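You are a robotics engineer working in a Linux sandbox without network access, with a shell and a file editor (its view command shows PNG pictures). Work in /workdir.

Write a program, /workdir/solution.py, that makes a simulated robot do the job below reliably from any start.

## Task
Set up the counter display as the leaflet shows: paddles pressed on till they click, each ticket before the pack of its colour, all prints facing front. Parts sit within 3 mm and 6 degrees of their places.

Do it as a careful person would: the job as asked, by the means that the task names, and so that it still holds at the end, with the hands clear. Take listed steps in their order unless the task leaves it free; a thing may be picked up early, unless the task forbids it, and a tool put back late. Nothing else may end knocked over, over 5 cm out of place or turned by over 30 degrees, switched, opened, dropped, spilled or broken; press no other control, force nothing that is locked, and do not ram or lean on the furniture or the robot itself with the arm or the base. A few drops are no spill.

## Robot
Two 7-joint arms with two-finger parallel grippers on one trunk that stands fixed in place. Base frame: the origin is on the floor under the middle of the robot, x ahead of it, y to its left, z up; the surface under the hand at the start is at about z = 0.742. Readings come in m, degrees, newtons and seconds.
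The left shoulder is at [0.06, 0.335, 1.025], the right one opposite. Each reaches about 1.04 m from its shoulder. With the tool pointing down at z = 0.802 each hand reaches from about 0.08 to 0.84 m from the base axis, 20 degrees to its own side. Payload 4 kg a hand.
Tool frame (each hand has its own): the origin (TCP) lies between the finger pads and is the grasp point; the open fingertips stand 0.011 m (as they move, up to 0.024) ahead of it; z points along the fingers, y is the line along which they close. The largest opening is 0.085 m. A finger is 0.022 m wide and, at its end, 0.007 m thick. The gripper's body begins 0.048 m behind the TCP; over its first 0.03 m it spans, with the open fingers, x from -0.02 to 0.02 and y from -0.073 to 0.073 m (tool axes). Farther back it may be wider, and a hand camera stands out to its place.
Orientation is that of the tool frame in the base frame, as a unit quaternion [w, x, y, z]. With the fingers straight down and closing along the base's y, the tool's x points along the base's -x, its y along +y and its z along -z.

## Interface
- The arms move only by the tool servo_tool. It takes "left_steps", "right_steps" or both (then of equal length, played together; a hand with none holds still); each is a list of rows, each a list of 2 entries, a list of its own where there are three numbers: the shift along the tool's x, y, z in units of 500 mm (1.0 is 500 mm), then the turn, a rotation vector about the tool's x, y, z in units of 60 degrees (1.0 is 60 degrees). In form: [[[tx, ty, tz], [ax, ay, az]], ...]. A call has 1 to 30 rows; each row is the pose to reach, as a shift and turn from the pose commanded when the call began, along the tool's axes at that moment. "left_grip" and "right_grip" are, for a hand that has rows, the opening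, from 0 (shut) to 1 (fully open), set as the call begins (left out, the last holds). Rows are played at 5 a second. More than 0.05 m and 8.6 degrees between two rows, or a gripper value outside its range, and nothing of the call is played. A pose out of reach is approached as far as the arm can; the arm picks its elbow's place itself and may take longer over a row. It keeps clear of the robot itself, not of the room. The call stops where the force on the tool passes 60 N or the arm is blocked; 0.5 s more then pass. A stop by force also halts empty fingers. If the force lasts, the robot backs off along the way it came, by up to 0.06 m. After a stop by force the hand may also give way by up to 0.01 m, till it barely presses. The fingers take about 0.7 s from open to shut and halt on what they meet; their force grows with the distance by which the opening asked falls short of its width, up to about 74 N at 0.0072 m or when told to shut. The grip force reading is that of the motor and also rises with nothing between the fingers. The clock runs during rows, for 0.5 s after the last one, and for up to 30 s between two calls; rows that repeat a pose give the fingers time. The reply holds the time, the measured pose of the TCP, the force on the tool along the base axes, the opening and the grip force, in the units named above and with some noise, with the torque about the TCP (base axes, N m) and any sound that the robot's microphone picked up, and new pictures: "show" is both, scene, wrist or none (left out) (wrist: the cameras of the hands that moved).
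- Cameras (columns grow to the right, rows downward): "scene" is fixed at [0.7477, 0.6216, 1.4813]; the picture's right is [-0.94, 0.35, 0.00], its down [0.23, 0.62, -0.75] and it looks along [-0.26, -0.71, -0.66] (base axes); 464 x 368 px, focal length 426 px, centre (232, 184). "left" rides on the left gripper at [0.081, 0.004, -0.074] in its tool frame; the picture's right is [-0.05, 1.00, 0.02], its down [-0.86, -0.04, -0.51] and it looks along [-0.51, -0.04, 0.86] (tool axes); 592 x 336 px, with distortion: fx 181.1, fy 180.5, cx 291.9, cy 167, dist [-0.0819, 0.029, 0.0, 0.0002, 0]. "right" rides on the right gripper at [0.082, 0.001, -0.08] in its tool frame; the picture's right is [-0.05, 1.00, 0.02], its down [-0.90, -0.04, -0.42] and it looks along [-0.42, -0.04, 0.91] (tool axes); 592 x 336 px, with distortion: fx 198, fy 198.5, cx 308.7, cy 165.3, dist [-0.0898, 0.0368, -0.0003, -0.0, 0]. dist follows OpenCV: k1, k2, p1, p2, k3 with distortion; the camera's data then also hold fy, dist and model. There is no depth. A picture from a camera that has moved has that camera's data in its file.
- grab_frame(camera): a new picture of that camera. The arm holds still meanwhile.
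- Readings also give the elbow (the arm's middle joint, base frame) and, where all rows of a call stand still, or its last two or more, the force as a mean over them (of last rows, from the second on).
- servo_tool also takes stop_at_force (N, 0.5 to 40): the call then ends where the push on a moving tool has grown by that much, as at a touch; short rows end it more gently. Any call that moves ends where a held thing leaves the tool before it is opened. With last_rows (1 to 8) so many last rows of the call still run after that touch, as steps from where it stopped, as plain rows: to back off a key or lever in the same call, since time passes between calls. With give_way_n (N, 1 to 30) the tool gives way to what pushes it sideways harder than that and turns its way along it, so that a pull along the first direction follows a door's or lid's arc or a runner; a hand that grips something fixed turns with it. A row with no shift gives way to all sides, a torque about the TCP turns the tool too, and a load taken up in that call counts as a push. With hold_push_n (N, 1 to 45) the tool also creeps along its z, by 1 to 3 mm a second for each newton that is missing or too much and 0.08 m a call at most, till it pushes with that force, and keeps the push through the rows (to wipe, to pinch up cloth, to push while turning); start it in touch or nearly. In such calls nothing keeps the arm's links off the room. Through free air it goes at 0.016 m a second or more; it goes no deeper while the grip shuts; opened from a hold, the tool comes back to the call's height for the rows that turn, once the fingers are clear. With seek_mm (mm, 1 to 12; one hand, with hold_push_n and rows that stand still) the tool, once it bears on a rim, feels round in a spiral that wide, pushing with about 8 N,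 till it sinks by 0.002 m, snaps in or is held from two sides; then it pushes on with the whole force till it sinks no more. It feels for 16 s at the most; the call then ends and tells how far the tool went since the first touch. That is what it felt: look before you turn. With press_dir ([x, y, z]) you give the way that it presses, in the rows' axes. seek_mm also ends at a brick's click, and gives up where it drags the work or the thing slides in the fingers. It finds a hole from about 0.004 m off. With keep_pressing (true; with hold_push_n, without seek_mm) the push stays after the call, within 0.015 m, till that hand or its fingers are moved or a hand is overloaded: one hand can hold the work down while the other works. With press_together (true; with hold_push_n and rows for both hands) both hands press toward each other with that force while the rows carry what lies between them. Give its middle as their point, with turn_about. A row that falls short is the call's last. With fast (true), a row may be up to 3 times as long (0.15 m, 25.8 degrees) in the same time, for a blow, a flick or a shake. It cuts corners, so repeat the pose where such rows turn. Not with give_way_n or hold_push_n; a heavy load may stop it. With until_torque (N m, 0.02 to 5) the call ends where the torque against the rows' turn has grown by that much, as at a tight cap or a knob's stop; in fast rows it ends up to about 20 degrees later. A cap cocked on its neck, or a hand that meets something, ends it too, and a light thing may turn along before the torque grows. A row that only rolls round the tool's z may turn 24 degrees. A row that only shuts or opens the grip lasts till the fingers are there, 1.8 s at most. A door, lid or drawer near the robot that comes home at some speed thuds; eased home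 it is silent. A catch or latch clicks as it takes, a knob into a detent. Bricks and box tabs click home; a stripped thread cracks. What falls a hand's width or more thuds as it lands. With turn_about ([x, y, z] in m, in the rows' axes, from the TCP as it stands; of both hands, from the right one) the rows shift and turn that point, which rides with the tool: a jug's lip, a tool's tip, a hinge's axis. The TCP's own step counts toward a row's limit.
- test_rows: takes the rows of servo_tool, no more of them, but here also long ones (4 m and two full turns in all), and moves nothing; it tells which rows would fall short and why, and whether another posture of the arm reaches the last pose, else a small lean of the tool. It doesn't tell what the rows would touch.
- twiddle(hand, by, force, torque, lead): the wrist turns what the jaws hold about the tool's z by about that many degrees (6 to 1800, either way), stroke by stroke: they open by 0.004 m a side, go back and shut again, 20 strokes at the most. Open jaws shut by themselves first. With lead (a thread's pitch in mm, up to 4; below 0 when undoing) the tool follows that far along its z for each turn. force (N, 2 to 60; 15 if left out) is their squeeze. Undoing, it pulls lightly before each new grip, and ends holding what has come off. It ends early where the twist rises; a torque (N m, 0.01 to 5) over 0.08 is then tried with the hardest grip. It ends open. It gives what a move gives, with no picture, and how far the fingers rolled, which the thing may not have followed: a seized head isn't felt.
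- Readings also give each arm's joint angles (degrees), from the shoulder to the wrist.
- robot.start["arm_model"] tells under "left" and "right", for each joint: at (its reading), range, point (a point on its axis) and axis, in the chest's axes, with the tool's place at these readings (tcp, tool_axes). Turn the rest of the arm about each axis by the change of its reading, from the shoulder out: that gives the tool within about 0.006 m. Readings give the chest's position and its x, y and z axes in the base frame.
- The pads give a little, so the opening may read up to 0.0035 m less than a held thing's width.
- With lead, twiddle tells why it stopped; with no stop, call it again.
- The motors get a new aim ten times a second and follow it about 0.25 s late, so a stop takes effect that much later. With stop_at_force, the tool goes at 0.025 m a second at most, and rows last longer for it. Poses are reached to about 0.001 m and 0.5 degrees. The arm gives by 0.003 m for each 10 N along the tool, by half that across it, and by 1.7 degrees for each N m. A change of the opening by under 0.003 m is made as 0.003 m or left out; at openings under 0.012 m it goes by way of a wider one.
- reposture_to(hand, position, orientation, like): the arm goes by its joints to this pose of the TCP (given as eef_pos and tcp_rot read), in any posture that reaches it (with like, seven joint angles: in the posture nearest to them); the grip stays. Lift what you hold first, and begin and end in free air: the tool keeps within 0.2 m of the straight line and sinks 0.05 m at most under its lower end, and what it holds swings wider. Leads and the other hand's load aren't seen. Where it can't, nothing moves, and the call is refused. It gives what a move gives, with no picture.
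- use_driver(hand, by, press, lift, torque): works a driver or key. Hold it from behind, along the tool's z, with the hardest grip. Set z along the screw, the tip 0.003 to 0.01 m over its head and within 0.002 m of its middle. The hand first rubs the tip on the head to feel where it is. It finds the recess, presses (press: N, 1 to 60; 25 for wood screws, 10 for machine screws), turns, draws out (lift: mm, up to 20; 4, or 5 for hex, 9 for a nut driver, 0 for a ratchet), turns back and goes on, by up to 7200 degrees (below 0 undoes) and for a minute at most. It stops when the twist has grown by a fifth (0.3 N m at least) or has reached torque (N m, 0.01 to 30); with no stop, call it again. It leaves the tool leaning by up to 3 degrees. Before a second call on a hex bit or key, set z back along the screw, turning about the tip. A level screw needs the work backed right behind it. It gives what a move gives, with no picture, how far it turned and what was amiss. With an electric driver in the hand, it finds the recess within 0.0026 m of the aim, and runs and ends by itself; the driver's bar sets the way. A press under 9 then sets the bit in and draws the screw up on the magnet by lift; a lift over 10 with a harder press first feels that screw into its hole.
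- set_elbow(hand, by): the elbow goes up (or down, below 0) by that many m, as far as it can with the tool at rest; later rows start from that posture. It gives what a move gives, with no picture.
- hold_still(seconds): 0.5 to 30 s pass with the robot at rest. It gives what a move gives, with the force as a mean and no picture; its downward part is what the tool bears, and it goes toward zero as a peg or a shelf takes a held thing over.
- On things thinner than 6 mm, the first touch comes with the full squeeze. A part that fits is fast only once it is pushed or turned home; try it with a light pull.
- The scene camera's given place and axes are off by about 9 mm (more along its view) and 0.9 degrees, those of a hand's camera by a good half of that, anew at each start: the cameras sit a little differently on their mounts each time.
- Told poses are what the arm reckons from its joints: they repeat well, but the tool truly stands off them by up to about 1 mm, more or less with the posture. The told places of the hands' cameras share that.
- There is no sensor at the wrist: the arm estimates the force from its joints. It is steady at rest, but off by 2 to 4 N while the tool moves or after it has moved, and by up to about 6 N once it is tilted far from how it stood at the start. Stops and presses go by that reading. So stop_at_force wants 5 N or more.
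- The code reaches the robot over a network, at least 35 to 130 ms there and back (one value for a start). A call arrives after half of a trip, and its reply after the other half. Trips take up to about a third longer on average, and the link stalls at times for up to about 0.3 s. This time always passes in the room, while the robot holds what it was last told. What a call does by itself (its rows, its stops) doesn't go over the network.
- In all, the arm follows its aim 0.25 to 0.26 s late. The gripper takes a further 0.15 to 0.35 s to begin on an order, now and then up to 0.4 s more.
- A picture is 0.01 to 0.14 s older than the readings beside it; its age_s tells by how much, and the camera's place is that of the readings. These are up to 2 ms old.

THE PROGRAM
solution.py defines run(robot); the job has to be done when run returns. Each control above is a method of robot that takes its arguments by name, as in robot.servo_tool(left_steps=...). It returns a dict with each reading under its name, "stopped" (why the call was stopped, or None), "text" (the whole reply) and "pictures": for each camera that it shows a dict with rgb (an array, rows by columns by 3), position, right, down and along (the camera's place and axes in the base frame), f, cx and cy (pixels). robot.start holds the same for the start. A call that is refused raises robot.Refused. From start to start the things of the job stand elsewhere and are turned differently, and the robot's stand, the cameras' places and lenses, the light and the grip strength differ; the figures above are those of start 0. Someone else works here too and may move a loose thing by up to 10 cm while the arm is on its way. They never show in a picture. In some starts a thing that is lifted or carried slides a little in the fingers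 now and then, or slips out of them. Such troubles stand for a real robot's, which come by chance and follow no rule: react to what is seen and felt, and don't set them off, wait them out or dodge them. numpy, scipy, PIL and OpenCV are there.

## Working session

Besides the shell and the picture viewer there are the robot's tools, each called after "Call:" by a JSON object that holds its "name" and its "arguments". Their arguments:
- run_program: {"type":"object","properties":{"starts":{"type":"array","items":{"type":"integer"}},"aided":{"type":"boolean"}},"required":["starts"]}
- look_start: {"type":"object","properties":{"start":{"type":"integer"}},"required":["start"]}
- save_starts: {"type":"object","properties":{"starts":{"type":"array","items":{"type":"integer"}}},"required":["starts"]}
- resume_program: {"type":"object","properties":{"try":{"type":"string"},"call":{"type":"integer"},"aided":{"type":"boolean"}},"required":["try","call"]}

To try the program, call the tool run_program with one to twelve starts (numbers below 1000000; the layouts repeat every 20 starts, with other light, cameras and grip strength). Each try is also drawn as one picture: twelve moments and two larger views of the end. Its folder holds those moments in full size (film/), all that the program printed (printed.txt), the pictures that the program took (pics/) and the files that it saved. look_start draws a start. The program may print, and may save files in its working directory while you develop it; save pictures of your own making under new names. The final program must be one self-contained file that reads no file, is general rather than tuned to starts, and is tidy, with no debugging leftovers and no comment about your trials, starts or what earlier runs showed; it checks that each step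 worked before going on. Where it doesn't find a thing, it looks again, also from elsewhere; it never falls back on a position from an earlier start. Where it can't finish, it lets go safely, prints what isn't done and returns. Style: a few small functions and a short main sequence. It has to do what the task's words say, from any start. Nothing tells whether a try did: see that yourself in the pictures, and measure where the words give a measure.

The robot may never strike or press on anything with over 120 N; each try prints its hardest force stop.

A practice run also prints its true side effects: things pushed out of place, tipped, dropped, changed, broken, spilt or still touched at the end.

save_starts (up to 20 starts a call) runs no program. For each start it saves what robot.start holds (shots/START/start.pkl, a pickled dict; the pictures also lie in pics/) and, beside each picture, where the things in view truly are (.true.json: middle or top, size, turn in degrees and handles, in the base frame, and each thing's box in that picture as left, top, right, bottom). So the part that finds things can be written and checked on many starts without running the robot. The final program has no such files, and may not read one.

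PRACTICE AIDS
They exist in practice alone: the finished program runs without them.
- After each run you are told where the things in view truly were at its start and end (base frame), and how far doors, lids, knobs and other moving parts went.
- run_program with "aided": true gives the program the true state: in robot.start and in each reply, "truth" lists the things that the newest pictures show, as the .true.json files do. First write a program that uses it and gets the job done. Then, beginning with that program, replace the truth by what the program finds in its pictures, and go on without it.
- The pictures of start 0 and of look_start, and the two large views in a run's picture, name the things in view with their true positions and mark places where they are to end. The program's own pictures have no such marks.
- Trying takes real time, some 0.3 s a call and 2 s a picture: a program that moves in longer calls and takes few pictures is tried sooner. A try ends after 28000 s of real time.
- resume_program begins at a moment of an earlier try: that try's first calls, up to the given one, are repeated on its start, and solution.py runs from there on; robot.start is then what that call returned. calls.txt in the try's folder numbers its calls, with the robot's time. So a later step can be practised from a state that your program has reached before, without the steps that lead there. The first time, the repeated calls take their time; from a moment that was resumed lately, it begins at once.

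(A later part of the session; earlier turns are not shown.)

```bash
cd /workdir && cat src/g_survey.py src/g_tumbled.py src/h_setup.py
```

```text
# ---------------------------------------------------------------- finding the parts

STANDING, LYING = (2, 2, 0.3, 2, 0.3, 3), (3, 3, 3, 5, 5, 5)    # how free a fit is, in mm and degrees


def resting(shape, rotation):
    """The pose of the shape turned so, centred on the origin and resting on z = 0."""
    return shift(*-apply(rotation, shape.middle)[:2], -apply(rotation, shape.corners)[:, 2].min()) @ rotation


def likeness(views, part, place, blockers):
    """Whether the part's colour shows at this pose, or the bright top edge of a clear part; from 0 to 1."""
    def shades(points):
        return np.concatenate([view.shades(points, part.kind.colour, blockers) for view in views])

    if part.kind.colour in HUES:
        like = shades(apply(place, part.shape.filling)) / 0.35
    else:
        points, outward = top_outline(part.shape, place)
        outward = np.pad(outward, ((0, 0), (0, 1))) * MM
        like = np.clip((shades(points - 1.9 * outward) - shades(points + 3 * outward)) / 0.1, 0, 1) / 0.8
    return min(1, np.nansum(like) / (np.isfinite(like).sum() + 3))


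def print_evidence(views, part, place, blockers):
    """How much better the part's prints at this pose explain the views than plain faces do."""
    low, high = part.shape.solids[0][[0, -1]]
    x, z = (shares.ravel() for shares in np.meshgrid(np.linspace(0.05, 0.95, 19), np.linspace(0.05, 0.95, 19)))
    total, most = 0, 1e-6
    for side in (-1, 1) if part.kind.prints else ():
        points = apply(place, low + (high - low) * np.c_[x, np.full_like(x, side > 0), z])
        printed = sum(level * (face == side) * (abs(x - 0.5) < width / 2) * (bottom < z) * (z < top)
                      for face, width, bottom, top, level in part.kind.prints)
        most = max(most, printed @ printed)
        for view in views:
            facing = unit(view.camera[:3, 3] - points.mean(0)) @ place[:3, 1] * side
            colours = view.values(view.rgb, points, blockers) / view.arm.grey
            if facing > 0.2 and np.isfinite(colours).mean() > 0.2:
                pale = colours.min(1) / (colours.max(1) + 1e-6)
                plain = min(np.nanpercentile(pale, 20), 0.6)
                total += (facing - 0.2) * np.nansum(printed * (2 * np.clip((pale - plain) / (0.9 - plain), 0, 1) - printed))
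    return total / most


def face_up(bench, part, place, views):
    """Record the part at this pose, turned round or over if its prints say so."""
    poses = [place @ turned for turned in part.shape.turns if part.has_tumbled or turned[2, 2] > 0.9]
    evidence = np.array([print_evidence(views, part, turned, bench.bodies(part)) for turned in poses])
    evidence[0] += 0.25 * part.front_known
    bench.note(part, poses[evidence.argmax()])
    part.front_known = not part.kind.prints or (evidence > evidence.max() - 0.2).sum() == 1
    if part.kind.prints: log('   prints', evidence * 100)  # DEV


def standing_candidates(bench, part, views, middle, radius):
    """Poses at which the views may show such a part as it is supplied, the likeliest first."""
    shape, reach = part.shape, radius + norm(part.shape.size) / 2
    layers = Layers(views, part.kind.colour, middle - reach, middle + reach, 1.5 * MM)
    yaws = np.arange(0, 360 if part.kind in (DIVIDER, PADDLE) else 180, min(10, 0.3 / norm(shape.size[:2])))
    rolls = (0, 90, -90) if part.kind is PADDLE else (0,)
    scored = [entry for roll in rolls for floor in bench.floors
              for entry in scan(layers, shape, resting(shape, turn("y", roll)), floor, yaws, 1)]
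    return distinct([entry for entry in scored if entry[0] > 0.35], 50)


def overlaps(points, bodies, within=MM, share=0.25):
    return any((body.distance(apply(inv(at), points)) < within).mean() > share for body, at in bodies)


def blockers_of(bench, part, place):
    return bench.bodies(part) + [(part.holder, place)] * part.stands_on_edge(place)


def confirm(bench, part, views, place, spread=STANDING):
    """The fitted pose of a resting part near this one, and how well the views bear it out."""
    blockers = blockers_of(bench, part, place)
    place, support = refine(views, part.shape, place, spread, (4, 3, 2, 1.5), blockers)
    is_taken = overlaps(apply(place, part.shape.filling), bench.bodies(part))
    return place, 0 if is_taken else support * likeness(views, part, place, blockers)


def best_fit(bench, part, views, places, spread, odds=itertools.repeat(1)):
    """The best fit to any of these poses, each with its odds: (pose, score)."""
    fits = [(None, 0, 0)]
    for place, chance in zip(places, odds):
        place, score = confirm(bench, part, views, place, spread)
        if score > 0 and lowest([(part.shape, place)]) > bench.table - 0.005:
            fits.append((place, np.sqrt(score * agreement(views, part, place, blockers_of(bench, part, place))), chance))
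    return max(fits, key=lambda entry: entry[1] * entry[2])[:2]


def find_standing(bench, part, views, places):
    """The part at one of the likeliest of these poses that are still free, on the board or else on the table."""
    free = (place for place in places if not overlaps(apply(place, part.shape.filling), bench.bodies()))
    places = [shift(z=floor - lowest([(part.shape, place)])) @ place
              for place in itertools.islice(free, 2) for floor in bench.floors]
    return best_fit(bench, part, views, places, STANDING, itertools.cycle((1, 0.88)))


def find_lying(bench, part, views, places):
    """The part near one of these poses, whichever way up fits best; in doubt, upright."""
    place, score = best_fit(bench, part, views, places, LYING)
    places = [place @ turned for turned in part.shape.turns if score]
    return best_fit(bench, part, views, places, LYING, [1 + 0.05 * place[2, 2] for place in places])


def identify(bench, views, middle, parts):
    """Look for these parts in views round a point, the largest first."""
    standing = {}
    for part in sorted(parts, key=lambda part: -norm(part.shape.size)):
        if part.kind not in standing:
            standing[part.kind] = standing_candidates(bench, part, views, middle, 0.22)
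        place, score = find_standing(bench, part, views, standing[part.kind])
        log('   standing', part.kind.name, '%.2f' % score, place is not None and where(part, place))  # DEV
        has_moved = part.last_seen is not None
        if has_moved or score < 0.65:
            lying = find_lying(bench, part, views, tumbled_candidates(bench, part, views, middle) + [place] * bool(score))
            log('   lying', part.kind.name, '%.2f' % lying[1], lying[1] and where(part, lying[0]))  # DEV
            if lying[1] > score + 0.06:
                place, score = lying
        part.searches += 1
        if score > max(0.38, 0.52 - 0.015 * part.searches):
            part.has_tumbled, part.front_known = has_moved and not part.stands_on_edge(place), False
            face_up(bench, part, place, views)
            log('   found', part.kind.name, '%.2f sure %s' % (score, part.front_known), where(part))  # DEV


def look_round(bench, arm, middle):
    """Views of a region from five sides."""
    bench.park(bench.other(arm))
    bench.open_hand(arm)
    views = []
    for yaw in range(0, 281, 70):
        tool = arm.gaze(middle, yaw * arm.outward, 0.31, 15)
        if bench.can_reach(arm, tool):
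            bench.travel(arm, tool)
            views.append(arm.look())
    return views


def inspect(bench, part):
    """Look at a part's faces from low down until it is clear which is its front."""
    middle = apply(part.place, part.shape.middle)
    arm, views = bench.nearest_arm(middle), []
    bench.park(bench.other(arm))
    bench.open_hand(arm)
    for yaw in heading(part.place) + np.array([90, -90, 55, -55, 125, -125]):
        tool = arm.raised(arm.gaze(middle, yaw, 0.24, 15, 0.1), bench.base[2, 3] + CROSSING_HEIGHT)
        if not part.front_known and bench.can_reach(arm, tool):
            bench.travel(arm, tool)
            views.append(arm.look())
            face_up(bench, part, part.place, views)


def survey(bench, point):
    """Look round a point: check what should be there, and seek what is missing."""
    middle, half_seen = np.r_[point[:2], bench.table + 0.03], {}
    views = look_round(bench, bench.nearest_arm(middle), middle)
    if views and norm(middle - bench.base[:3, 3]) < 0.3:
        follow_base(bench, views, bench.bodies()[1:])
    for part in bench.parts:
        if part.place is not None and norm(part.last_seen - middle) < 0.2 and not (part.seat and part.seat.has_clicked):
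            place, score = confirm(bench, part, views, part.place)
            log('   confirm', part.kind.name, bool(part.seat), '%.2f' % score, where(part, place))  # DEV
            if part.seat and score > 0.2:
                place = half_seen[part] = part.place
            bench.note(part, place if score > 0.35 else None)
    identify(bench, views, middle, [part for part in bench.parts if part.place is None])
    for part, place in half_seen.items():
        if part.place is None:
            bench.note(part, place)


def search(bench, part):
    """Look for a lost part all over the counter, first near where it was last seen."""
    start = bench.board(part.side) if part.last_seen is None else part.last_seen
    points = [bench.board(side) + (ahead, 0, 0) for side in (-1.2, -0.4, 0.4, 1.2) for ahead in (-0.12, 0.08)]
    for point in [start] + sorted(points, key=lambda point: norm(point - start)):
        survey(bench, point)
        if part.place is not None:
            return
    raise Trouble(f"the {part.kind.name} was not found")


# ---------------------------------------------------------------- finding parts that have fallen

DIRECTIONS = 16


class Sketch:
    """The straight edges of a view beside which a colour shows, for rating very many poses quickly."""

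    def __init__(self, view, colour):
        lens = view.lens
        matrix = np.array([[lens["f"], 0, lens["cx"]], [0, lens.get("fy", lens["f"]), lens["cy"]], [0, 0, 1]])
        image = cv2.undistort(np.dstack([view.rgb, view.colour_map(colour)]), matrix, np.array(lens["dist"], float))
        self.eye, self.projection, self.shade = view.camera[:3, 3], matrix @ inv(view.camera)[:3], image[..., 3]
        finder = cv2.createLineSegmentDetector(cv2.LSD_REFINE_STD, 1.0)
        found = [finder.detect(np.uint8(image[..., channel]))[0] for channel in (0, 2)]
        lines = np.vstack([lines for lines in found if lines is not None] + [np.zeros((0, 1, 4))]).reshape(-1, 2, 2)
        beside = lookup(cv2.dilate(self.shade, np.ones((5, 5)))[None], 0, lines.mean(1)) > 0.5
        self.lines = lines[beside & (norm(lines[:, 1] - lines[:, 0], axis=1) > 5)]
        blank = np.ones((DIRECTIONS, *self.shade.shape), np.uint8)
        for (a, b), side in itertools.product(self.lines, (-1, 0, 1)):
            cv2.line(blank[(direction(b - a) + side) % DIRECTIONS], np.int32(a + 0.5), np.int32(b + 0.5), 0)
        self.nearness = np.array([1 / (1 + cv2.distanceTransform(one, cv2.DIST_L2, 3).clip(0, 99) ** 2 / 5) for one in blank])

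    def pixels(self, points):
        projected = apply(self.projection, points)
        return projected[..., :2] / np.maximum(projected[..., 2:], 0.01)

    def follows(self, ends):
        """How well lines in the room follow the sketch's, and their lengths in pixels."""
        a, b = np.moveaxis(self.pixels(ends), -2, 0)
        layer = direction(b - a)
        return sum(lookup(self.nearness, layer, a + (b - a) * k / 8) for k in (1, 3, 5, 7)) / 4, norm(b - a, axis=-1)

    def rates(self, shape, places):
        """How well the shape matches the sketch at each of a stack of poses."""
        def placed(points):
            return np.tensordot(places[:, :3, :3], points, (2, 1)).transpose(0, 2, 1) + places[:, None, :3, 3]

        ends, faces = shape.long_edges
        eyes = np.einsum("nij,ni->nj", places[:, :3, :3], self.eye - places[:, :3, 3])
        shows = (np.tensordot(eyes, faces, (1, 2)) > (faces * ends[:, :1]).sum(2)).any(2)
        good, length = self.follows(placed(ends.reshape(-1, 3)).reshape(len(places), -1, 2, 3))
        weight = shows * np.sqrt(length)
        coloured = lookup(self.shade[None], 0, self.pixels(placed(shape.filling[:12]))) > 0.4
        return (good * weight).sum(1) / (weight.sum(1) + 1) * (0.5 + coloured.mean(1))


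def direction(steps):
    return np.int32(np.arctan2(steps[..., 1], steps[..., 0]) / np.pi * DIRECTIONS + DIRECTIONS) % DIRECTIONS


def lookup(layers, layer, pixels):
    column, row = (np.clip(pixels[..., k] + 0.5, 0, layers.shape[2 - k] - 1).astype(int) for k in (0, 1))
    return layers[layer, row, column]


def lines_in_room(sketches, middle, table, shortest):
    """The sketches' lines, each raised to the heights at which the other sketches bear it out best."""
    heights = np.array(list(itertools.product(table + np.arange(0, 0.17, 0.004), repeat=2)))[..., None]
    found = []
    for sketch in sketches:
        for line in sketch.lines:
            rays = np.c_[line, (1, 1)] @ inv(sketch.projection[:, :3]).T
            ends = sketch.eye + rays * (heights - sketch.eye[2]) / np.minimum(rays[:, 2:], -1e-3)
            length = norm(ends[:, 1] - ends[:, 0], axis=1)
            ends = ends[(length > shortest) & (norm(ends.mean(1) - middle, axis=1) < 0.28)]
            if len(ends) and length[0] > 0.6 * shortest:
                score = sum(other.follows(ends)[0] for other in sketches if other is not sketch) + np.zeros(len(ends))
                found.append((score.max() * length[0] ** 0.2, ends[score.argmax()]))
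    return [ends for _, ends in sorted(found, key=first, reverse=True)]


def along(ends):
    """A pose at a line's first end whose x runs along it."""
    x = unit(ends[1] - ends[0])
    y = unit(np.cross(x, (0.36, 0.48, 0.8)))
    return pose(ends[0], np.column_stack([x, y, np.cross(x, y)]))


def tumbled_candidates(bench, part, views, middle):
    """Poses, turned any way, at which the views may show such a part, the likeliest first."""
    shape, bodies, sketches = part.shape, bench.bodies(part), [Sketch(view, part.kind.colour) for view in views]
    lines = lines_in_room(sketches, middle, bench.table, 0.22 * shape.size.max())
    lines = [ends for ends in lines if not overlaps(np.linspace(*ends, 8), bodies, 2.5 * MM, 0.7)][:60]
    rolls = np.array([turn("x", roll) for roll in range(0, 360, 12)])
    edges = [(norm(ends[1] - ends[0]), rolls @ inv(along(ends[::way]))) for ends in shape.long_edges[0] for way in (1, -1)]
    scored = []
    for ends in lines:
        places = np.concatenate([along(ends[::way]) @ rolled for way in (1, -1) for length, rolled in edges
                                 if length > min(0.8 * norm(ends[1] - ends[0]), 0.9 * shape.size.max())])
        places = places[(places[:, 2, :3] @ shape.corners.T).min(1) + places[:, 2, 3] > bench.table - 0.007]
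        if len(places):
            scores = sum(sketch.rates(shape, places) for sketch in sketches)
            scored += [(scores[k], places[k] @ shift(*shape.middle)) for k in np.argsort(-scores)[:12]]
    polished = [polish(sketches, shape, place @ shift(*-shape.middle)) for place in distinct(scored, 60)]
    return distinct([entry for entry in polished if not overlaps(apply(entry[1], shape.filling), bodies)], 12, 0.004, 8)


def polish(sketches, shape, place):
    """The best-rated pose that a shrinking random search finds near this one: (score, pose)."""
    chance = np.random.default_rng(0)
    for size in (4, 3, 2, 1.5, 1):
        steps = chance.normal(0, size * MM, (100, 6)) * (np.arange(100) > 0)[:, None]
        moves = np.tile(np.eye(4), (100, 1, 1))
        moves[:, :3, :3] = Rotation.from_rotvec(steps[:, 3:] * 2 / np.sqrt(shape.size @ shape.size - shape.size ** 2)).as_matrix()
        moves[:, :3, 3] = steps[:, :3] + shape.middle
        places = place @ moves @ shift(*-shape.middle)
        scores = sum(sketch.rates(shape, places) for sketch in sketches)
        place = places[scores.argmax()]
    return scores.max(), place


# ---------------------------------------------------------------- getting to know the place

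def find_base(bench):
    """The base's rough pose, from the first pictures or else from further ones."""
    counter = np.array([0.55, 0, 0.75])

    def views():
        for arm in bench.arms:
            yield View(arm, bench.robot.start["pictures"][arm.side])
        for x, arm in itertools.product((0.55, 0.4, 0.7), bench.arms):
            bench.park(bench.other(arm))
            bench.travel(arm, arm.gaze((x, 0.12 * arm.outward, counter[2]), 0, 0.38))
            yield arm.look()

    for view in views():
        place, support = spot_base(view, bench.base_shape, counter, 0.35, range(-190, 11, 4))
        if support > 0.66:
            return shift(*place[:3, 3]) @ turn("z", heading(place))
    raise Trouble("the display base was not found")


def base_views(bench, arm):
    """Pictures of the base from several sides, each with the pose at which it shows the base."""
    bench.park(bench.other(arm))
    middle, seen = bench.base[:3, 3], []
    ahead = np.arctan2(*(middle - arm.shoulder)[1::-1]) / DEG
    for yaw, distance, pitch, aside in ((15, 0.27, 28, 0), (60, 0.21, -12, 0.07), (130, 0.17, 0, 0),
                                        (195, 0.21, 0, -0.07), (275, 0.24, 8, 0)):
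        bench.travel(arm, arm.gaze(middle + (0, aside, 0), ahead + arm.outward * yaw, distance, pitch))
        view = arm.look()
        place, support = spot_base(view, bench.base_shape, middle, 0.06, heading(bench.base) + np.arange(-3, 4, 3))
        log('base view %.2f' % support)  # DEV
        if support > 0.55:
            seen.append((view, place))
    if len(seen) < 3:
        raise Trouble(f"the {arm.side} camera does not show the base clearly")
    return seen


def calibrate(bench, seen, far_views):
    """Solve for how the cameras truly sit, the base's pose and the kit's scale."""
    views = [view for view, _ in seen] + far_views
    shown = np.array([inv(view.camera) @ place for view, place in seen])
    spread = np.r_[[0.03] * 3, 1e-4, 1e-4, 0.05, [0.004, 0.004, 0.01, 0.012, 0.012, 0.012] * 2, 0.04]

    def relatives(x, slack):
        mounts = [twist(x[6:]), twist(x[12:])]
        sized = bench.base @ twist(x) @ np.diag([1 + x[18]] * 3 + [1])
        return np.array([inv(shift(*off) @ view.told @ mounts[bench.arms.index(view.arm)]) @ sized
                         for view, off in zip(views, slack.reshape(-1, 3))])

    def misfit(x):
        error = relatives(x * spread, np.zeros(3 * len(seen))) / (1 + x[18] * spread[18]) - shown
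        return np.r_[(error[:, :3] * (100, 100, 100, 1000)).ravel(), x]

    rough = least_squares(misfit, np.zeros(19), loss="soft_l1").x * spread
    fine, support = fit([(view, bench.base_shape, ()) for view in views], lambda x: relatives(rough + x[:19], x[19:]),
                        np.r_[spread, [0.0008] * 3 * len(views)], (4, 4, 3, 3, 2, 2, 1.5))
    if support < 0.55:
        raise Trouble("the pictures of the base do not agree")
    x = rough + fine[:19]
    log('calibrated', support, x * 1000, 'slack', fine[19:].std() * 1000)  # DEV
    bench.base, bench.scale = bench.base @ twist(x), bench.scale * (1 + x[18])
    teeth = apply(bench.base, bench.scale * box(range(-96, 97, SLOT_PITCH), (-53.7, 63.1), [15.4]))
    for arm, error in zip(bench.arms, (x[6:], x[12:])):
        arm.mount_error = twist(error)
        colours = np.vstack([view.values(view.rgb, teeth) for view, _ in seen if view.arm is arm])
        arm.grey = np.float32(np.nanmedian(colours, 0) / TOOTH_COLOUR)


def find_leaflet(bench, views):
    middle = bench.base[:3, 3] + (0.25, 0, 0)
    layers = Layers(views, "white", middle - 0.55, middle + 0.55, 4 * MM)
    place, = distinct(scan(layers, LEAFLET, np.eye(4), bench.table, range(-136, -43, 2), 1), 1)
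    return refine(views, LEAFLET, place, (10, 10, 2, 1, 0.2, 3), (6, 5, 4, 3, 2))


def read_order(bench, arm, views):
    """The packs' colours from left to right, as the leaflet's view from above shows them."""
    panel = box(np.arange(*PLAN_PANEL[0]), [0], np.arange(*PLAN_PANEL[1])) * MM
    target = bench.base[:3, 3] + (0.3, -0.06, 0.1)
    for yaw in (0, -15, 15, -30):
        bench.travel(arm, arm.gaze(target, yaw, 0.33, 35))
        views = views + [arm.look()]
        place, support = find_leaflet(bench, views)
        if support > 0.55:
            bench.leaflet, points = place, apply(place @ LEAFLET_FACE, panel)
            spots = {colour: panel[views[-1].shades(points, colour) > 0.5, 0] for colour in PACKS}
            log('leaflet %.2f' % support, {c: len(x) for c, x in spots.items()})  # DEV
            if min(map(len, spots.values())) > 30:
                return sorted(PACKS, key=lambda colour: np.median(spots[colour]))
            target = points.mean(0) + (0, 0, 0.06)
    raise Trouble("the leaflet could not be read")


def seats(order, scale):
    """Every part's seat, in the order of the leaflet's steps."""
    borders, rows = lanes(order)
    places = ([(DIVIDER, x, DIVIDER_Y, 90) for x in borders[::-1]]
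              + [(PADDLE, x, stud_y - 16, 0) for _, x, stud_y in rows[::-1]]
              + [(FENCE, 0, FENCE_Y, 0)]
              + [(pack(colour), x, PACK_FRONT_Y + PACKS[colour][1] / 2, 0) for colour, x, _ in rows]
              + [(ticket(colour), x, TICKET_Y, 0) for colour, x, _ in rows]
              + [(SIGN, 0, SIGN_Y, 0)])
    return [Seat(kind, shift(x * scale, y * scale) @ turn("z", yaw)) for kind, x, y, yaw in places]


def get_ready(bench):
    """Look over the counter, read the leaflet and find the parts."""
    bench.base = find_base(bench)
    seen, surveys = [], {}
    for arm in bench.arms:
        seen += base_views(bench, arm)
        surveys[arm.outward] = look_round(bench, arm, bench.board(arm.outward))
    calibrate(bench, seen, surveys[1] + surveys[-1])
    order = read_order(bench, bench.arms[1], [seen[0][0], surveys[1][0], surveys[-1][0]])
    log('order', order)  # DEV
    bench.base_shape, bench.seats = Shape(base_solids(order), bench.scale), seats(order, bench.scale)
    shapes = {seat.kind: Shape(seat.kind.solids, bench.scale) for seat in bench.seats}
    bench.parts = [Part(seat.kind, shapes[seat.kind], -1 if seat.kind.prints else 1) for seat in bench.seats]
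    for side, views in surveys.items():
        identify(bench, views, bench.board(side), [part for part in bench.parts if part.side == side])
```

```bash
cd /workdir && cat src/i_plan.py src/j_watch.py
```

```text
# ---------------------------------------------------------------- choosing grasps

STAND_OFF, WELL_BACK = shift(z=-0.055), shift(z=-0.13)
HAND_OVER_COST = 5

Style = namedtuple("Style", "axis point tilt flip")


@dataclass(eq=False)
class Grasp:
    cost: float
    hold: np.ndarray        # the tool's pose in the part's frame
    width: float
    lever: np.ndarray       # from the pads to the part's centre of mass
    style: Style            # the same for grasps that differ only in depth
    arm: Arm = None
    openings: tuple = ()    # one for each place at which it has been tried

    def __lt__(self, other):
        return self.cost < other.cost

    def plus(self, cost, **changes):
        return replace(self, cost=self.cost + cost, **changes)

    @property
    def wide(self):
        return min(self.width + 0.02, FULL_OPENING)


def pad_patch(shape, hold, width):
    """The points of a pad that lie on the part, one for each 2 square mm."""
    pad = box(np.arange(-10, 11, 2), [0], fingertip(width) / MM - np.arange(0.5, 37)) * MM
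    return min((apply(hold, pad[shape.distance(apply(hold @ shift(y=y), pad)) < 0]) for y in span(0, width - MM)), key=len)


@lru_cache(None)
def all_grasps(kind, shape):
    """The ways to hold a part, the firmest first."""
    grasps, alone = [], [(shape, np.eye(4))]
    for (axis, point, width), tilt, depth in itertools.product(
            kind.grips, range(-180, 180, 15), (15, 10, 5, 1.5, -1.5, -5)):
        spot, width = np.multiply(point, shape.scale), width * shape.scale
        closing = {"x": turn("z", 90), "y": np.eye(4), "z": turn("x", 90)}[axis]
        hold = shift(*spot) @ closing @ turn("y", tilt) @ DOWN @ shift(z=depth * MM - fingertip(width))
        patch = pad_patch(shape, hold, width) if width < FULL_OPENING - 0.005 else ()
        if len(patch) > 10 and clearance(hand_bodies(hold, width + 0.004)[:1], alone, MM) >= MM:
            lever = shape.filling.mean(0) - patch.mean(0)
            cost = max(0, 250 / len(patch) - 1) * (1 + 2 * kind.is_soft) + norm(lever) / 0.05 + 2 * (axis != "y")
            grasps += [Grasp(cost, hold @ turn("z", flip), width, lever, Style(axis, point, tilt, flip))
                       for flip in (0, 180) if clearance([(CAMERA_HOUSING, hold @ turn("z", flip))], alone, 0.005) >= 0.005]
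    return sorted(grasps)


def sag(part, place, grasp):
    """The cost of a light grip that the part's own weight would swivel at this pose."""
    return part.kind.is_soft * (place[2, :3] @ np.cross(grasp.lever, grasp.hold[:3, 1]) / 0.01) ** 2


def leaning(bench, part, place, grasp):
    lean = np.arccos(np.clip(-place[2, :3] @ grasp.hold[:3, 2], -1, 1)) / DEG
    repeats = sum(old.arm is grasp.arm and norm(old.hold - grasp.hold) < 0.6 for old in part.tried)
    return grasp.plus((lean / 30) ** 2 + sag(part, place, grasp) + 0.5 * repeats ** 3 if lean < 80 else np.inf)


def reaching(bench, part, place, grasp):
    tool = place @ grasp.hold
    stations = tool, tool @ STAND_OFF, shift(z=part.kind.guide * MM + 0.03) @ tool
    across = max(0, -apply(tool, (0, 0, -0.1))[1] * grasp.arm.outward - 0.22) / 0.05
    return grasp.plus(sum(grasp.arm.posture(station)[0] for station in stations) / 3 + across ** 2)


def fitting(bench, part, place, grasp):
    """The grasp with the opening that best suits the room there is at this place."""
    tool, bodies, options = place @ grasp.hold, bench.bodies(part), [grasp.plus(np.inf)]
    floor = min(lowest([(part.shape, place)]), bench.floors[0] + HOLDER_HEIGHT * bench.scale)
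    if lowest(hand_bodies(tool, grasp.width)) > floor - 0.3 * MM:
        for spare in (0.006, 0.009, 0.013, 0.02):
            opening = min(grasp.width + spare, FULL_OPENING)
            hand = hand_bodies(tool, opening) + hand_bodies(tool @ STAND_OFF, opening) + hand_bodies(tool, grasp.width)
            room = clearance(hand, bodies, 0.012)
            if room < -0.3 * MM:
                break
            cost = 0.008 / max(room, 0.5 * MM) + 0.012 / (opening - grasp.width) - 1.25
            options.append(grasp.plus(cost, openings=(*grasp.openings, opening)))
    return min(options)


def rerank(grasps, rate):
    """Grasps that come cheapest first, rated further only as far as needed, again cheapest first."""
    rated = []
    for grasp in grasps:
        while rated and not grasp < rated[0]:
            yield heapq.heappop(rated)
        grasp = rate(grasp)
        if grasp.cost < np.inf:
            heapq.heappush(rated, grasp)
    yield from sorted(rated)


def grasps_at(bench, part, arm, places, count):
    """The best few styles of grasp that this arm has for the part at all of these places."""
    grasps, best = (replace(grasp, arm=arm) for grasp in all_grasps(part.kind, part.shape)), {}
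    for rate, place in itertools.product((leaning, reaching, fitting), places):
        grasps = rerank(grasps, partial(rate, bench, part, place))
    for grasp in grasps:
        best.setdefault(grasp.style, grasp)
        if len(best) == count:
            break
    return list(best.values())


def can_share(one, two):
    """Whether two hands can hold the part at once, each coming and going freely."""
    if norm(apply(one.hold, (0, 0, -0.12)) - apply(two.hold, (0, 0, -0.12))) < 0.16:
        return False
    hands = [hand_bodies(grasp.hold, grasp.width) + hand_bodies(grasp.hold, grasp.wide)
             + hand_bodies(grasp.hold @ shift(z=-0.025), grasp.wide) for grasp in (one, two)]
    return clearance(*hands, 0.005) >= 0.005


def relay(bench, part, goal, limit):
    """The cheapest chain of grasps, hand to hand, that takes the part to the goal: (cost, grasps)."""
    takes, puts = ([grasp for arm in bench.arms for grasp in grasps_at(bench, part, arm, [place], 30)]
                   for place in (part.place, goal))
    pairs = [(take.cost + put.cost + HAND_OVER_COST * (1 + 1.5 * (take.arm is put.arm)), take, put)
             for take in takes for put in puts]
    middles = sorted({grasp.style: grasp for grasp in all_grasps(part.kind, part.shape)[::-1]
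                      if grasp.style.tilt % 45 == 0}.values())
    shares = lru_cache(None)(can_share)
    for cost, take, put in sorted(pair for pair in pairs if pair[0] < limit):
        if take.arm is not put.arm and shares(take, put):
            return cost, [take, put]
        for middle in middles if take.arm is put.arm else ():
            if shares(take, middle) and shares(middle, put):
                return cost, [take, replace(middle, arm=bench.other(take.arm)), put]
    return np.inf, []


def plan(bench, parts, seat):
    """The easiest way to get one of the parts to the seat: (part, grasps, goal in the base's frame).

    A part that has fallen over or lies on the base is taken sooner.
    """
    least, best = np.inf, None
    urgency = {part: 7 * (part.place[2, 2] < 0.9) + 15 * (clearance([(part.shape, part.place)], bench.bodies()[:1]) < 0.02)
               for part in parts}
    for part, goal, arm in itertools.product(parts, seat.goals, bench.arms):
        for grasp in grasps_at(bench, part, arm, [part.place, bench.base @ goal], 1):
            if grasp.cost - urgency[part] < least:
                least, best = grasp.cost - urgency[part], (part, [grasp], goal)
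    for part, goal in itertools.product(parts, seat.goals):
        if least + urgency[part] > 1.5 * HAND_OVER_COST:
            cost, grasps = relay(bench, part, bench.base @ goal, least + urgency[part])
            if grasps:
                least, best = cost - urgency[part], (part, grasps, goal)
    if best is None:
        raise Trouble(f"there is no way to grasp the {seat.kind.name}")
    log('==== PLAN', seat.kind.name, '%.1f' % least, *['| %s %s %s %s' % (g.arm.side[0], tuple(g.style), g.hold[:3, 3] * 1000, np.multiply(g.openings, 1000)) for g in best[1]])  # DEV
    return best


def meeting_place(bench, part, grasps):
    """A pose of the part, above the counter in front of the base, at which both arms can hold it."""
    options = []
    for rotation in Rotation.random(2000, random_state=0).as_matrix():
        place = pose(apply(bench.base, (0, -0.13, 0)), rotation) @ shift(*-part.shape.middle)
        ways = [rotation @ grasp.hold[:3, 2] for grasp in grasps]
        inward = sum(-way[1] * grasp.arm.outward for way, grasp in zip(ways, grasps))
        if inward > 0 and max(way[2] for way in ways) < 0.2:
            bodies = [(part.shape, place)] + [body for g in grasps for body in hand_bodies(place @ g.hold, g.wide)]
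            place = shift(z=bench.base[2, 3] + CROSSING_HEIGHT - lowest(bodies)) @ place
            strain = sum(g.arm.posture(place @ g.hold @ back)[0] for g in grasps for back in (np.eye(4), WELL_BACK))
            swivel = sum(sag(part, place, grasp) for grasp in grasps)
            options.append((strain / 2 + swivel - 3 * inward + 20 * apply(place, part.shape.middle)[2], place))
    for rise, (cost, place) in itertools.product((0, 0.06, 0.12), sorted(options, key=first)[:15]):
        hands = [body for grasp in grasps for back in (np.eye(4), WELL_BACK)
                 for body in hand_bodies(shift(z=rise) @ place @ grasp.hold @ back, grasp.wide)]
        if cost < np.inf and clearance(hands, bench.bodies(part), 0.02) >= 0.02:
            return shift(z=rise) @ place
    raise Trouble(f"the hands find no place to pass the {part.kind.name}")


def take_watch(bench, arm, place):
    """Bring the other hand's camera to where it sees the face of the held part at this pose."""
    watcher, shape, options = bench.other(arm), arm.part.shape, []
    points = apply(place, shape.points[shape.points[:, 2] < 0.06][::3])
    blockers = bench.bodies() + hand_bodies(arm.tool, arm.gap)
    for yaw, pitch, distance in itertools.product(range(0, 360, 15), (20, 40), (0.24, 0.29, 0.35)):
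        tool = watcher.gaze(points.mean(0), yaw, distance, pitch, 0.1)
        awkward, eye = watcher.posture(tool)[0], (tool @ watcher.mount)[:3, 3]
        if awkward < np.inf:
            hidden = np.any([body.hides(apply(inv(at), eye), apply(inv(at), points)) for body, at in blockers], 0).mean()
            aslant = 1 - abs(unit(eye - points.mean(0)) @ place[:3, 1])
            away = max(0, (points[0, 1] - eye[1]) * watcher.outward)
            options.append((awkward + 5 * hidden + 5 * aslant + 12 * distance + 10 * away, tool))
    for _, tool in sorted(options, key=first):
        if bench.can_reach(watcher, tool):
            log('watch %.2f' % _, apply(inv(place), (tool @ watcher.mount)[:3, 3]) * 1000)  # DEV
            return bench.travel(watcher, tool)
    raise Trouble("the other hand finds no place to watch from")


# ---------------------------------------------------------------- watching the work

def misfit(shape, a, b):
    """How far apart the shape's corners are at two poses."""
    return norm(apply(a, shape.corners) - apply(b, shape.corners), axis=1).max()


def follow_base(bench, views, blockers):
    """Take note if the views show that the base has been moved."""
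    place, support = refine(views, bench.base_shape, bench.base, (3, 3, 0.01, 0.01, 0.01, 1), (5, 4, 3, 2), blockers)
    log('   base %.2f %.1f' % (support, misfit(bench.base_shape, place, bench.base) * 1000))  # DEV
    if support < 0.5:
        found, _ = spot_base(views[-1], bench.base_shape, bench.base[:3, 3], 0.12, heading(place) + np.arange(-40, 41, 4))
        found = shift(*found[:2, 3], place[2, 3]) @ turn("z", heading(found))
        found, better = refine(views, bench.base_shape, found, (3, 3, 0.01, 0.01, 0.01, 1), (5, 4, 3, 2), blockers)
        place = found if better > max(0.5, support + 0.1) else bench.base
    if misfit(bench.base_shape, place, bench.base) > 0.0025:
        log('BASE MOVED', (inv(bench.base) @ place)[:3, 3] * 1000, heading(inv(bench.base) @ place))  # DEV
        bench.move_base(place)


def register(bench, view, blockers):
    """Shift a view by the small error that the base shows it to have."""
    middle = shift(*view.tool[:3, 3])

    def offset(x):
        return middle @ twist(x) @ inv(middle)

    x, support = fit([(view, bench.base_shape, blockers)], lambda x: [inv(offset(x) @ view.camera) @ bench.base],
                     [0.001] * 3 + [0.002] * 3, (4, 3, 2, 1.5))
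    log('   register', view.arm.side[0], '%.2f' % support, x[:3] * 1000, x[3:] / DEG)  # DEV
    view.told, view.tool = offset(x) @ view.told, offset(x) @ view.tool


def look_with_both(bench, arm):
    other = bench.other(arm)
    return [arm.look(hand_bodies(other.tool, other.gap)), other.look(hand_bodies(arm.tool, arm.gap))]


def look_at_base(bench, arm, part, place):
    """Views from this hand and the other, made to agree on the base; the part is thought to be at the place."""
    views, blockers = look_with_both(bench, arm), bench.bodies(part)[1:] + [(part.shape, place)]
    follow_base(bench, views, blockers)
    for view in views:
        register(bench, view, blockers)
    return views


def agreement(views, part, place, blockers):
    """How well the views bear out the part's outline and colour at this pose; short edges count nearly as long ones."""
    shape, total, weights = part.shape, 0, 0.1
    for view in views:
        relative = inv(view.camera) @ place
        index = view.edges(shape, relative, blockers)
        _, _, offset, strength, length = view.match(shape, relative, index, 1.5)
        good = (abs(offset) < 1) * np.minimum(strength / 25, 1)
        if part.kind.colour in HUES:
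            inside = shape.points[index] + np.clip(shape.middle - shape.points[index], -2 * MM, 2 * MM)
            good *= np.clip(0.2 + 1.6 * np.nan_to_num(view.shades(apply(place, inside), part.kind.colour)), 0, 1)
        way = abs(shape.tangents[index]).argmax(1)
        weight = length / (np.bincount(way, length, 3)[way] + 15) ** 0.75
        total, weights = total + weight @ good, weights + weight.sum()
    return total / weights


def fit_held(bench, arm, views, slip):
    """Fit the held part from a guess of its slip (along the tool's x and z, about its y): (score, hold, pose)."""
    part, blockers, tool, across = arm.part, bench.bodies(), views[0].tool, abs(arm.held[1, :3]) > 0.7
    swivels = across | [False, False, part.kind is SIGN and across[0]]
    sliding = np.r_[np.where(across, 0.01, 4), np.where(swivels, 6, 0.01)]
    start = tool @ shift(slip[0], 0, slip[1]) @ turn("y", slip[2]) @ arm.held
    slid, _ = refine(views, part.shape, start, sliding, (5, 4, 3, 2), blockers, inv(arm.held)[:3, 3])
    place, _ = refine(views, part.shape, slid, [0.6] * 6, (3, 2, 1.5), blockers)
    is_unmoved = misfit(part.shape, slid, tool @ arm.held) < 0.003
    return agreement(views, part, place, blockers) + 0.06 * is_unmoved, inv(tool) @ slid, place


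def locate_held(bench, arm, views):
    """Where the views, this hand's first, show the held part, which may have slid or turned between the pads."""
    part, fits = arm.part, []
    small = np.unique([slip * size for slip in np.diag((0.005, 0.005, 7)) for size in range(-3, 4)], axis=0)
    large = itertools.product((-0.01, 0, 0.01), (-0.005, 0.005, 0.015, 0.025), range(-84, 85, 12))
    for slips in (small, large):
        fits += [fit_held(bench, arm, views, slip) for slip in slips]
        score, held, place = max(fits, key=first)
        if score > 0.39:
            break
    d = held @ inv(arm.held)  # DEV
    log('held %.2f like %.2f' % (score, likeness(views, part, place, bench.bodies())), 'slid', d[[0, 2], 3] * 1000, '%.1f' % (rotvec(d)[1] / DEG), where(part, place), len(fits))  # DEV
    arm.held = held
    if part.kind.colour in HUES and likeness(views, part, place, bench.bodies()) < 0.5:
        arm.lose_part()
    return place


def locate_over_base(bench, arm):
    return locate_held(bench, arm, look_at_base(bench, arm, arm.part, arm.tool @ arm.held))
```

```bash
cd /workdir && cat src/k_handle.py src/xdev.py
```

```text
# ---------------------------------------------------------------- handling the parts

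def close_on(part, place, grasp):
    """Move in from the stand-off and grip the part; a soft one only lightly."""
    arm = grasp.arm
    arm.move(place @ grasp.hold @ shift(z=-0.04))
    arm.move(place @ grasp.hold, 0.025, stop_at_force=8)
    reached = grasp.hold @ shift(z=(inv(place @ grasp.hold) @ arm.tool)[2, 3])
    opening, asked = arm.gap, max(0, grasp.width - (0.0011 if part.kind.is_soft else 0.0045))
    if len(pad_patch(part.shape, reached, grasp.width)) > 0.3 * len(pad_patch(part.shape, grasp.hold, grasp.width)):
        arm.grip(asked)
        arm.empty_gap = 0 if part.kind.is_soft else asked + 0.8 * MM
        if arm.empty_gap < arm.gap < grasp.width + 0.002:
            arm.part, arm.held = part, inv(grasp.hold)
            return
        arm.grip(opening)
    arm.move(arm.tool @ STAND_OFF)
    raise Trouble(f"the fingers did not get hold of the {part.kind.name}")


def let_go(arm, opening):
    arm.part.last_seen, arm.part = arm.tool[:3, 3], None
    arm.grip(opening)
    arm.move(arm.tool @ STAND_OFF, 0.06)


def pick(bench, part, grasp):
    arm = grasp.arm
    bench.park(bench.other(arm))
    bench.open_hand(arm, grasp.openings[0])
    bench.travel(arm, part.place @ grasp.hold @ STAND_OFF)
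    place, score = confirm(bench, part, [arm.look()], part.place, (1.5, 1.5, 0.3, 0.5, 0.2, 1.5))
    log('pregrasp %.2f' % score, (inv(part.place) @ place)[:3, 3] * 1000, rotvec(inv(part.place) @ place) / DEG, where(part, place))  # DEV
    if score < 0.25 or misfit(part.shape, place, part.place) > 0.006:
        raise Trouble(f"the {part.kind.name} is not where it was")
    close_on(part, place, grasp)
    bench.note(part, None)
    arm.move(shift(z=0.03) @ arm.tool, 0.05)


def hand_over(bench, part, given, taken):
    """Pass the part from one hand to the other, which grips it anew."""
    giver, taker = given.arm, taken.arm
    place = meeting_place(bench, part, (given, taken))
    bench.travel(giver, place @ inv(giver.held))
    bench.open_hand(taker, taken.wide)
    bench.travel(taker, place @ taken.hold @ WELL_BACK)
    place = locate_held(bench, giver, look_with_both(bench, giver))
    taker.move(place @ taken.hold @ STAND_OFF, 0.06)
    close_on(part, locate_held(bench, giver, look_with_both(bench, giver)), taken)
    let_go(giver, given.wide)
    giver.move(giver.tool @ inv(STAND_OFF) @ WELL_BACK)
    bench.park(giver)


def bring_over(bench, arm, goal):
    """Take the held part to a little above the goal, and the other hand's camera to where it sees it."""
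    bench.park(bench.other(arm))
    bench.travel(arm, shift(z=0.028) @ bench.base @ goal @ inv(arm.held))
    take_watch(bench, arm, bench.base @ goal)


def align(bench, arm, goal):
    """Correct the hand's pose until both cameras see the held part at the goal (in the base's frame)."""
    for _ in range(5):
        place = locate_over_base(bench, arm)
        log('off %.1f' % (misfit(arm.part.shape, place, bench.base @ goal) * 1000))  # DEV
        if apart(place, bench.base @ goal)[1] > 20:
            bring_over(bench, arm, goal)
        else:
            arm.reach(bench.base @ goal @ inv(place) @ arm.tool, 0.05)
        if misfit(arm.part.shape, place, bench.base @ goal) < 0.0025:
            return


def lower(arm, depth):
    """Take the held part straight down; a rigid one that lands on a rim feels round for the way in."""
    bottom = shift(z=-depth) @ arm.tool
    arm.move(bottom, 0.012, stop_at_force=7)
    if arm.tool[2, 3] - bottom[2, 3] > 0.006 and not arm.part.kind.is_soft:
        arm.follow([arm.tool] * 3, hold_push_n=8, seek_mm=2, press_dir=(-arm.tool[2, :3]).tolist())


def put(bench, part, grasp, goal):
    """Lower the held part to its goal, and let go once it is seen to be there."""
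    arm, height = grasp.arm, part.kind.guide * bench.scale + 0.004
    above = shift(z=height) @ goal
    bring_over(bench, arm, above)
    for nudge in [(0, 0), (0, 0), (-MM, 0), (MM, 0), (0, MM), (0, -MM)] * 2:
        align(bench, arm, above @ shift(*nudge))
        start = arm.tool
        if clearance(hand_bodies(shift(z=-height) @ start, arm.gap), bench.bodies(), MM) < -0.004:
            break
        lower(arm, height + MM)
        error = apply(inv(bench.base @ goal) @ locate_over_base(bench, arm), part.shape.corners) - part.shape.corners
        log('DOWN', error.mean(0) * 1000, abs(error).max(0) * 1000)  # DEV
        if (abs(error) < (0.0035, 0.0035, 0.0055)).all():
            return let_go(arm, min(grasp.openings[-1], grasp.width + 0.009))
        arm.move(shift(z=0.006) @ start, 0.04)
    raise Trouble(f"the {part.kind.name} does not go into its place")


def check(bench, arm, part, goal):
    """Look whether the part that has been let go sits at its goal."""
    views = look_at_base(bench, arm, part, bench.base @ goal)
    place, support = refine(views, part.shape, bench.base @ goal, [2] * 6, (4, 3, 2, 1.5), bench.bodies(part))
    log('VERIFY %.2f %.2f' % (support, likeness(views, part, place, bench.bodies(part))), (inv(bench.base @ goal) @ place)[:3, 3] * 1000, rotvec(inv(bench.base @ goal) @ place) / DEG, where(part, bench.base @ goal))  # DEV
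    if support > 0.4:
        face_up(bench, part, place, views)
    if not part.seat:
        raise Trouble(f"the {part.kind.name} does not sit in its place")


def press_home(bench, seat):
    """Press a paddle's foot down on its stud with the shut fingertips until it clicks."""
    foot = bench.base @ seat.goal @ shift(0, 19 * bench.scale, 12 * bench.scale)
    options = []
    for arm, yaw, tilt in itertools.product(bench.arms, (0, 180), (0, -8, 8)):
        tool = foot @ turn("z", yaw) @ turn("y", tilt) @ DOWN @ shift(z=-fingertip(0))
        distance, angle = apart(tool, arm.tool)
        options.append((arm.posture(shift(z=0.05) @ tool)[0] + abs(tilt) / 2 + 5 * distance + angle / 90, arm, tool))
    _, arm, tool = min(options, key=first)
    bench.park(bench.other(arm))
    bench.open_hand(arm, 0)
    bench.travel(arm, shift(z=0.012) @ tool)
    arm.sounds = ""
    arm.move(tool, 0.012, stop_at_force=7)
    for force in (18, 32, 45):
        if not has_clicked(arm):
            arm.follow([arm.tool] * 10, hold_push_n=force)
    seat.has_clicked = has_clicked(arm)
    arm.move(shift(z=0.07) @ arm.tool, 0.06)
    if not seat.has_clicked:
        raise Trouble("a paddle has not clicked")


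def has_clicked(arm):
    return "snap" in arm.sounds or "click" in arm.sounds


def set_down(bench, arm):
    """Free the hand: lower what it holds squarely on to a clear spot of the counter beside the base."""
    rest = resting(arm.part.shape, min(QUARTER_TURNS, key=lambda rotation: rotation[2, :3] @ arm.held[2, :3]))
    spots = apply(bench.base, box((0, -0.08, 0.08), (-0.135, 0.135), [0]))
    for spot, yaw in itertools.product(sorted(spots, key=lambda spot: abs(spot[0] - 0.5)), range(0, 360, 45)):
        tool = shift(*spot) @ turn("z", heading(bench.base) + yaw) @ rest @ inv(arm.held)
        tool = shift(z=bench.table - lowest(arm.bodies(tool))) @ tool
        if bench.is_clear(arm, tool, 0.008) and bench.route(arm, shift(z=0.04) @ tool):
            bench.travel(arm, shift(z=0.04) @ tool)
            break
    arm.move(shift(z=bench.table - lowest(arm.bodies(arm.tool))) @ arm.tool, 0.02, stop_at_force=7)
    let_go(arm, arm.gap + 0.009)


# ---------------------------------------------------------------- the job

def fill(bench, seat):
    """Take a part of the right kind to the seat."""
    parts = [part for part in bench.parts if part.kind is seat.kind and not part.seat]
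    for part in parts:
        if not part.front_known:
            inspect(bench, part)
    part, grasps, goal = plan(bench, parts, seat)
    bench.concern, part.tried = part, (*part.tried, *grasps)
    pick(bench, part, grasps[0])
    for given, taken in zip(grasps, grasps[1:]):
        hand_over(bench, part, given, taken)
    arm = grasps[-1].arm
    arm.sounds = ""
    put(bench, part, grasps[-1], goal)
    seat.has_clicked = seat.kind is PADDLE and has_clicked(arm)
    check(bench, arm, part, goal)
    bench.concern = None


def carry_on(bench):
    """Put right what the last setback has left, and fill the open seats in their order."""
    for arm in bench.arms:
        if arm.part:
            bench.park(bench.other(arm))
            set_down(bench, arm)
    if bench.concern:
        survey(bench, bench.concern.last_seen)
        bench.concern = None
    while bench.open_seats():
        for part in bench.parts:
            if part.place is None:
                search(bench, part)
        for seat in bench.open_seats()[:1]:
            if any(part.seat is seat for part in bench.parts):
                press_home(bench, seat)
            else:
                fill(bench, seat)


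def attempt(step, bench, tries):
    """Run a step, again after each setback; give up after so many setbacks at the same seat."""
    setbacks = Counter()
    while max(setbacks.values(), default=0) < tries:
        try:
            step(bench)
            return True
        except Trouble as trouble:
            log('TROUBLE', trouble)  # DEV
            print("Setback:", trouble)
            setbacks[len(bench.open_seats())] += 1
    return False


def stand_clear(bench):
    for arm in bench.arms:
        if arm.part:
            set_down(bench, arm)
    for arm in bench.arms:
        bench.park(arm)


def run(robot):
    bench = Bench(robot)
    hook(bench)  # DEV
    if not attempt(get_ready, bench, 2):
        return print("Not done: the display has not been started.")
    attempt(carry_on, bench, 6)
    attempt(stand_clear, bench, 3)
    missing = [seat.kind.name for seat in bench.open_seats()]
    print("Not done: " + ", ".join(missing) if missing else "The display is set up.")

import pickle,time,os
np.set_printoptions(precision=1,suppress=True,linewidth=250)
DEV={'calls':0,'truth':[],'views':[]}
def log(*a): open('log.txt','a').write('%d '%DEV['calls']+' '.join(' '.join(map(str,a)).split()).replace('[ ','[')+'\n')
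def extra(r):
    return ' | '.join(l for l in r['text'].splitlines() if 'joints allow' not in l and not l.startswith(('left_','right_','clock','chest','truth')))[:300]
def where(part,place=None):
    place=part.place if place is None else place;c=apply(place,part.shape.middle)
    T=[t for t in DEV['truth'] if part.kind.name.split()[-1] in t['name'] and 'board' not in t['name'] and 'centre' in t]
    if not T: return 'at %s %.0f'%(c*1000,heading(place))
    t=min(T,key=lambda t:norm(c-t['centre']))
    return 'TRUE-this %s yaw %.0f tilt %s'%((t['centre']-c)*1000,(t['yaw']+90*(part.kind is DIVIDER)-heading(place)+180)%360-180,'%s/%.0f'%(t['tilt'],np.arccos(min(1,place[2,2]))/DEG))
class Spy:
    def __init__(s,r): s.r=r;s.start=r.start;s.Refused=r.Refused
    def __getattr__(s,n):
        def f(**k):
            r=getattr(s.r,n)(**k);DEV['calls']+=1
            if n=='grab_frame' and r.get('truth'): DEV['truth']=r['truth']
            if 'hold_push_n' in k: open('push.txt','a').write(r['text'].split('truth')[0]+'\n\n')
            return r
        return f
def hook(bench):
    bench.robot=Spy(bench.robot);DEV['bench']=bench
    for a in bench.arms: a.robot=bench.robot
    ol=Arm.look
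    def look(s,*k):
        v=ol(s,*k);b=bench
        with open('views.pkl','ab') as f: pickle.dump(dict(call=DEV['calls'],side=s.side,lens={k:x for k,x in v.lens.items() if k!='rgb'},base=b.base,scale=b.scale,leaflet=b.leaflet,parts=[(p.kind.name,p.place,p.seat and b.seats.index(p.seat),p.last_seen) for p in b.parts],arms={a.side:dict(tool=a.tool,gap=a.gap,elbow=a.elbow,joints=a.joints,mount=a.mount,mount_error=a.mount_error,grey=a.grey,held=a.held,part=a.part and b.parts.index(a.part)) for a in b.arms},truth=DEV['truth']),f)
        return v
    Arm.look=look
```

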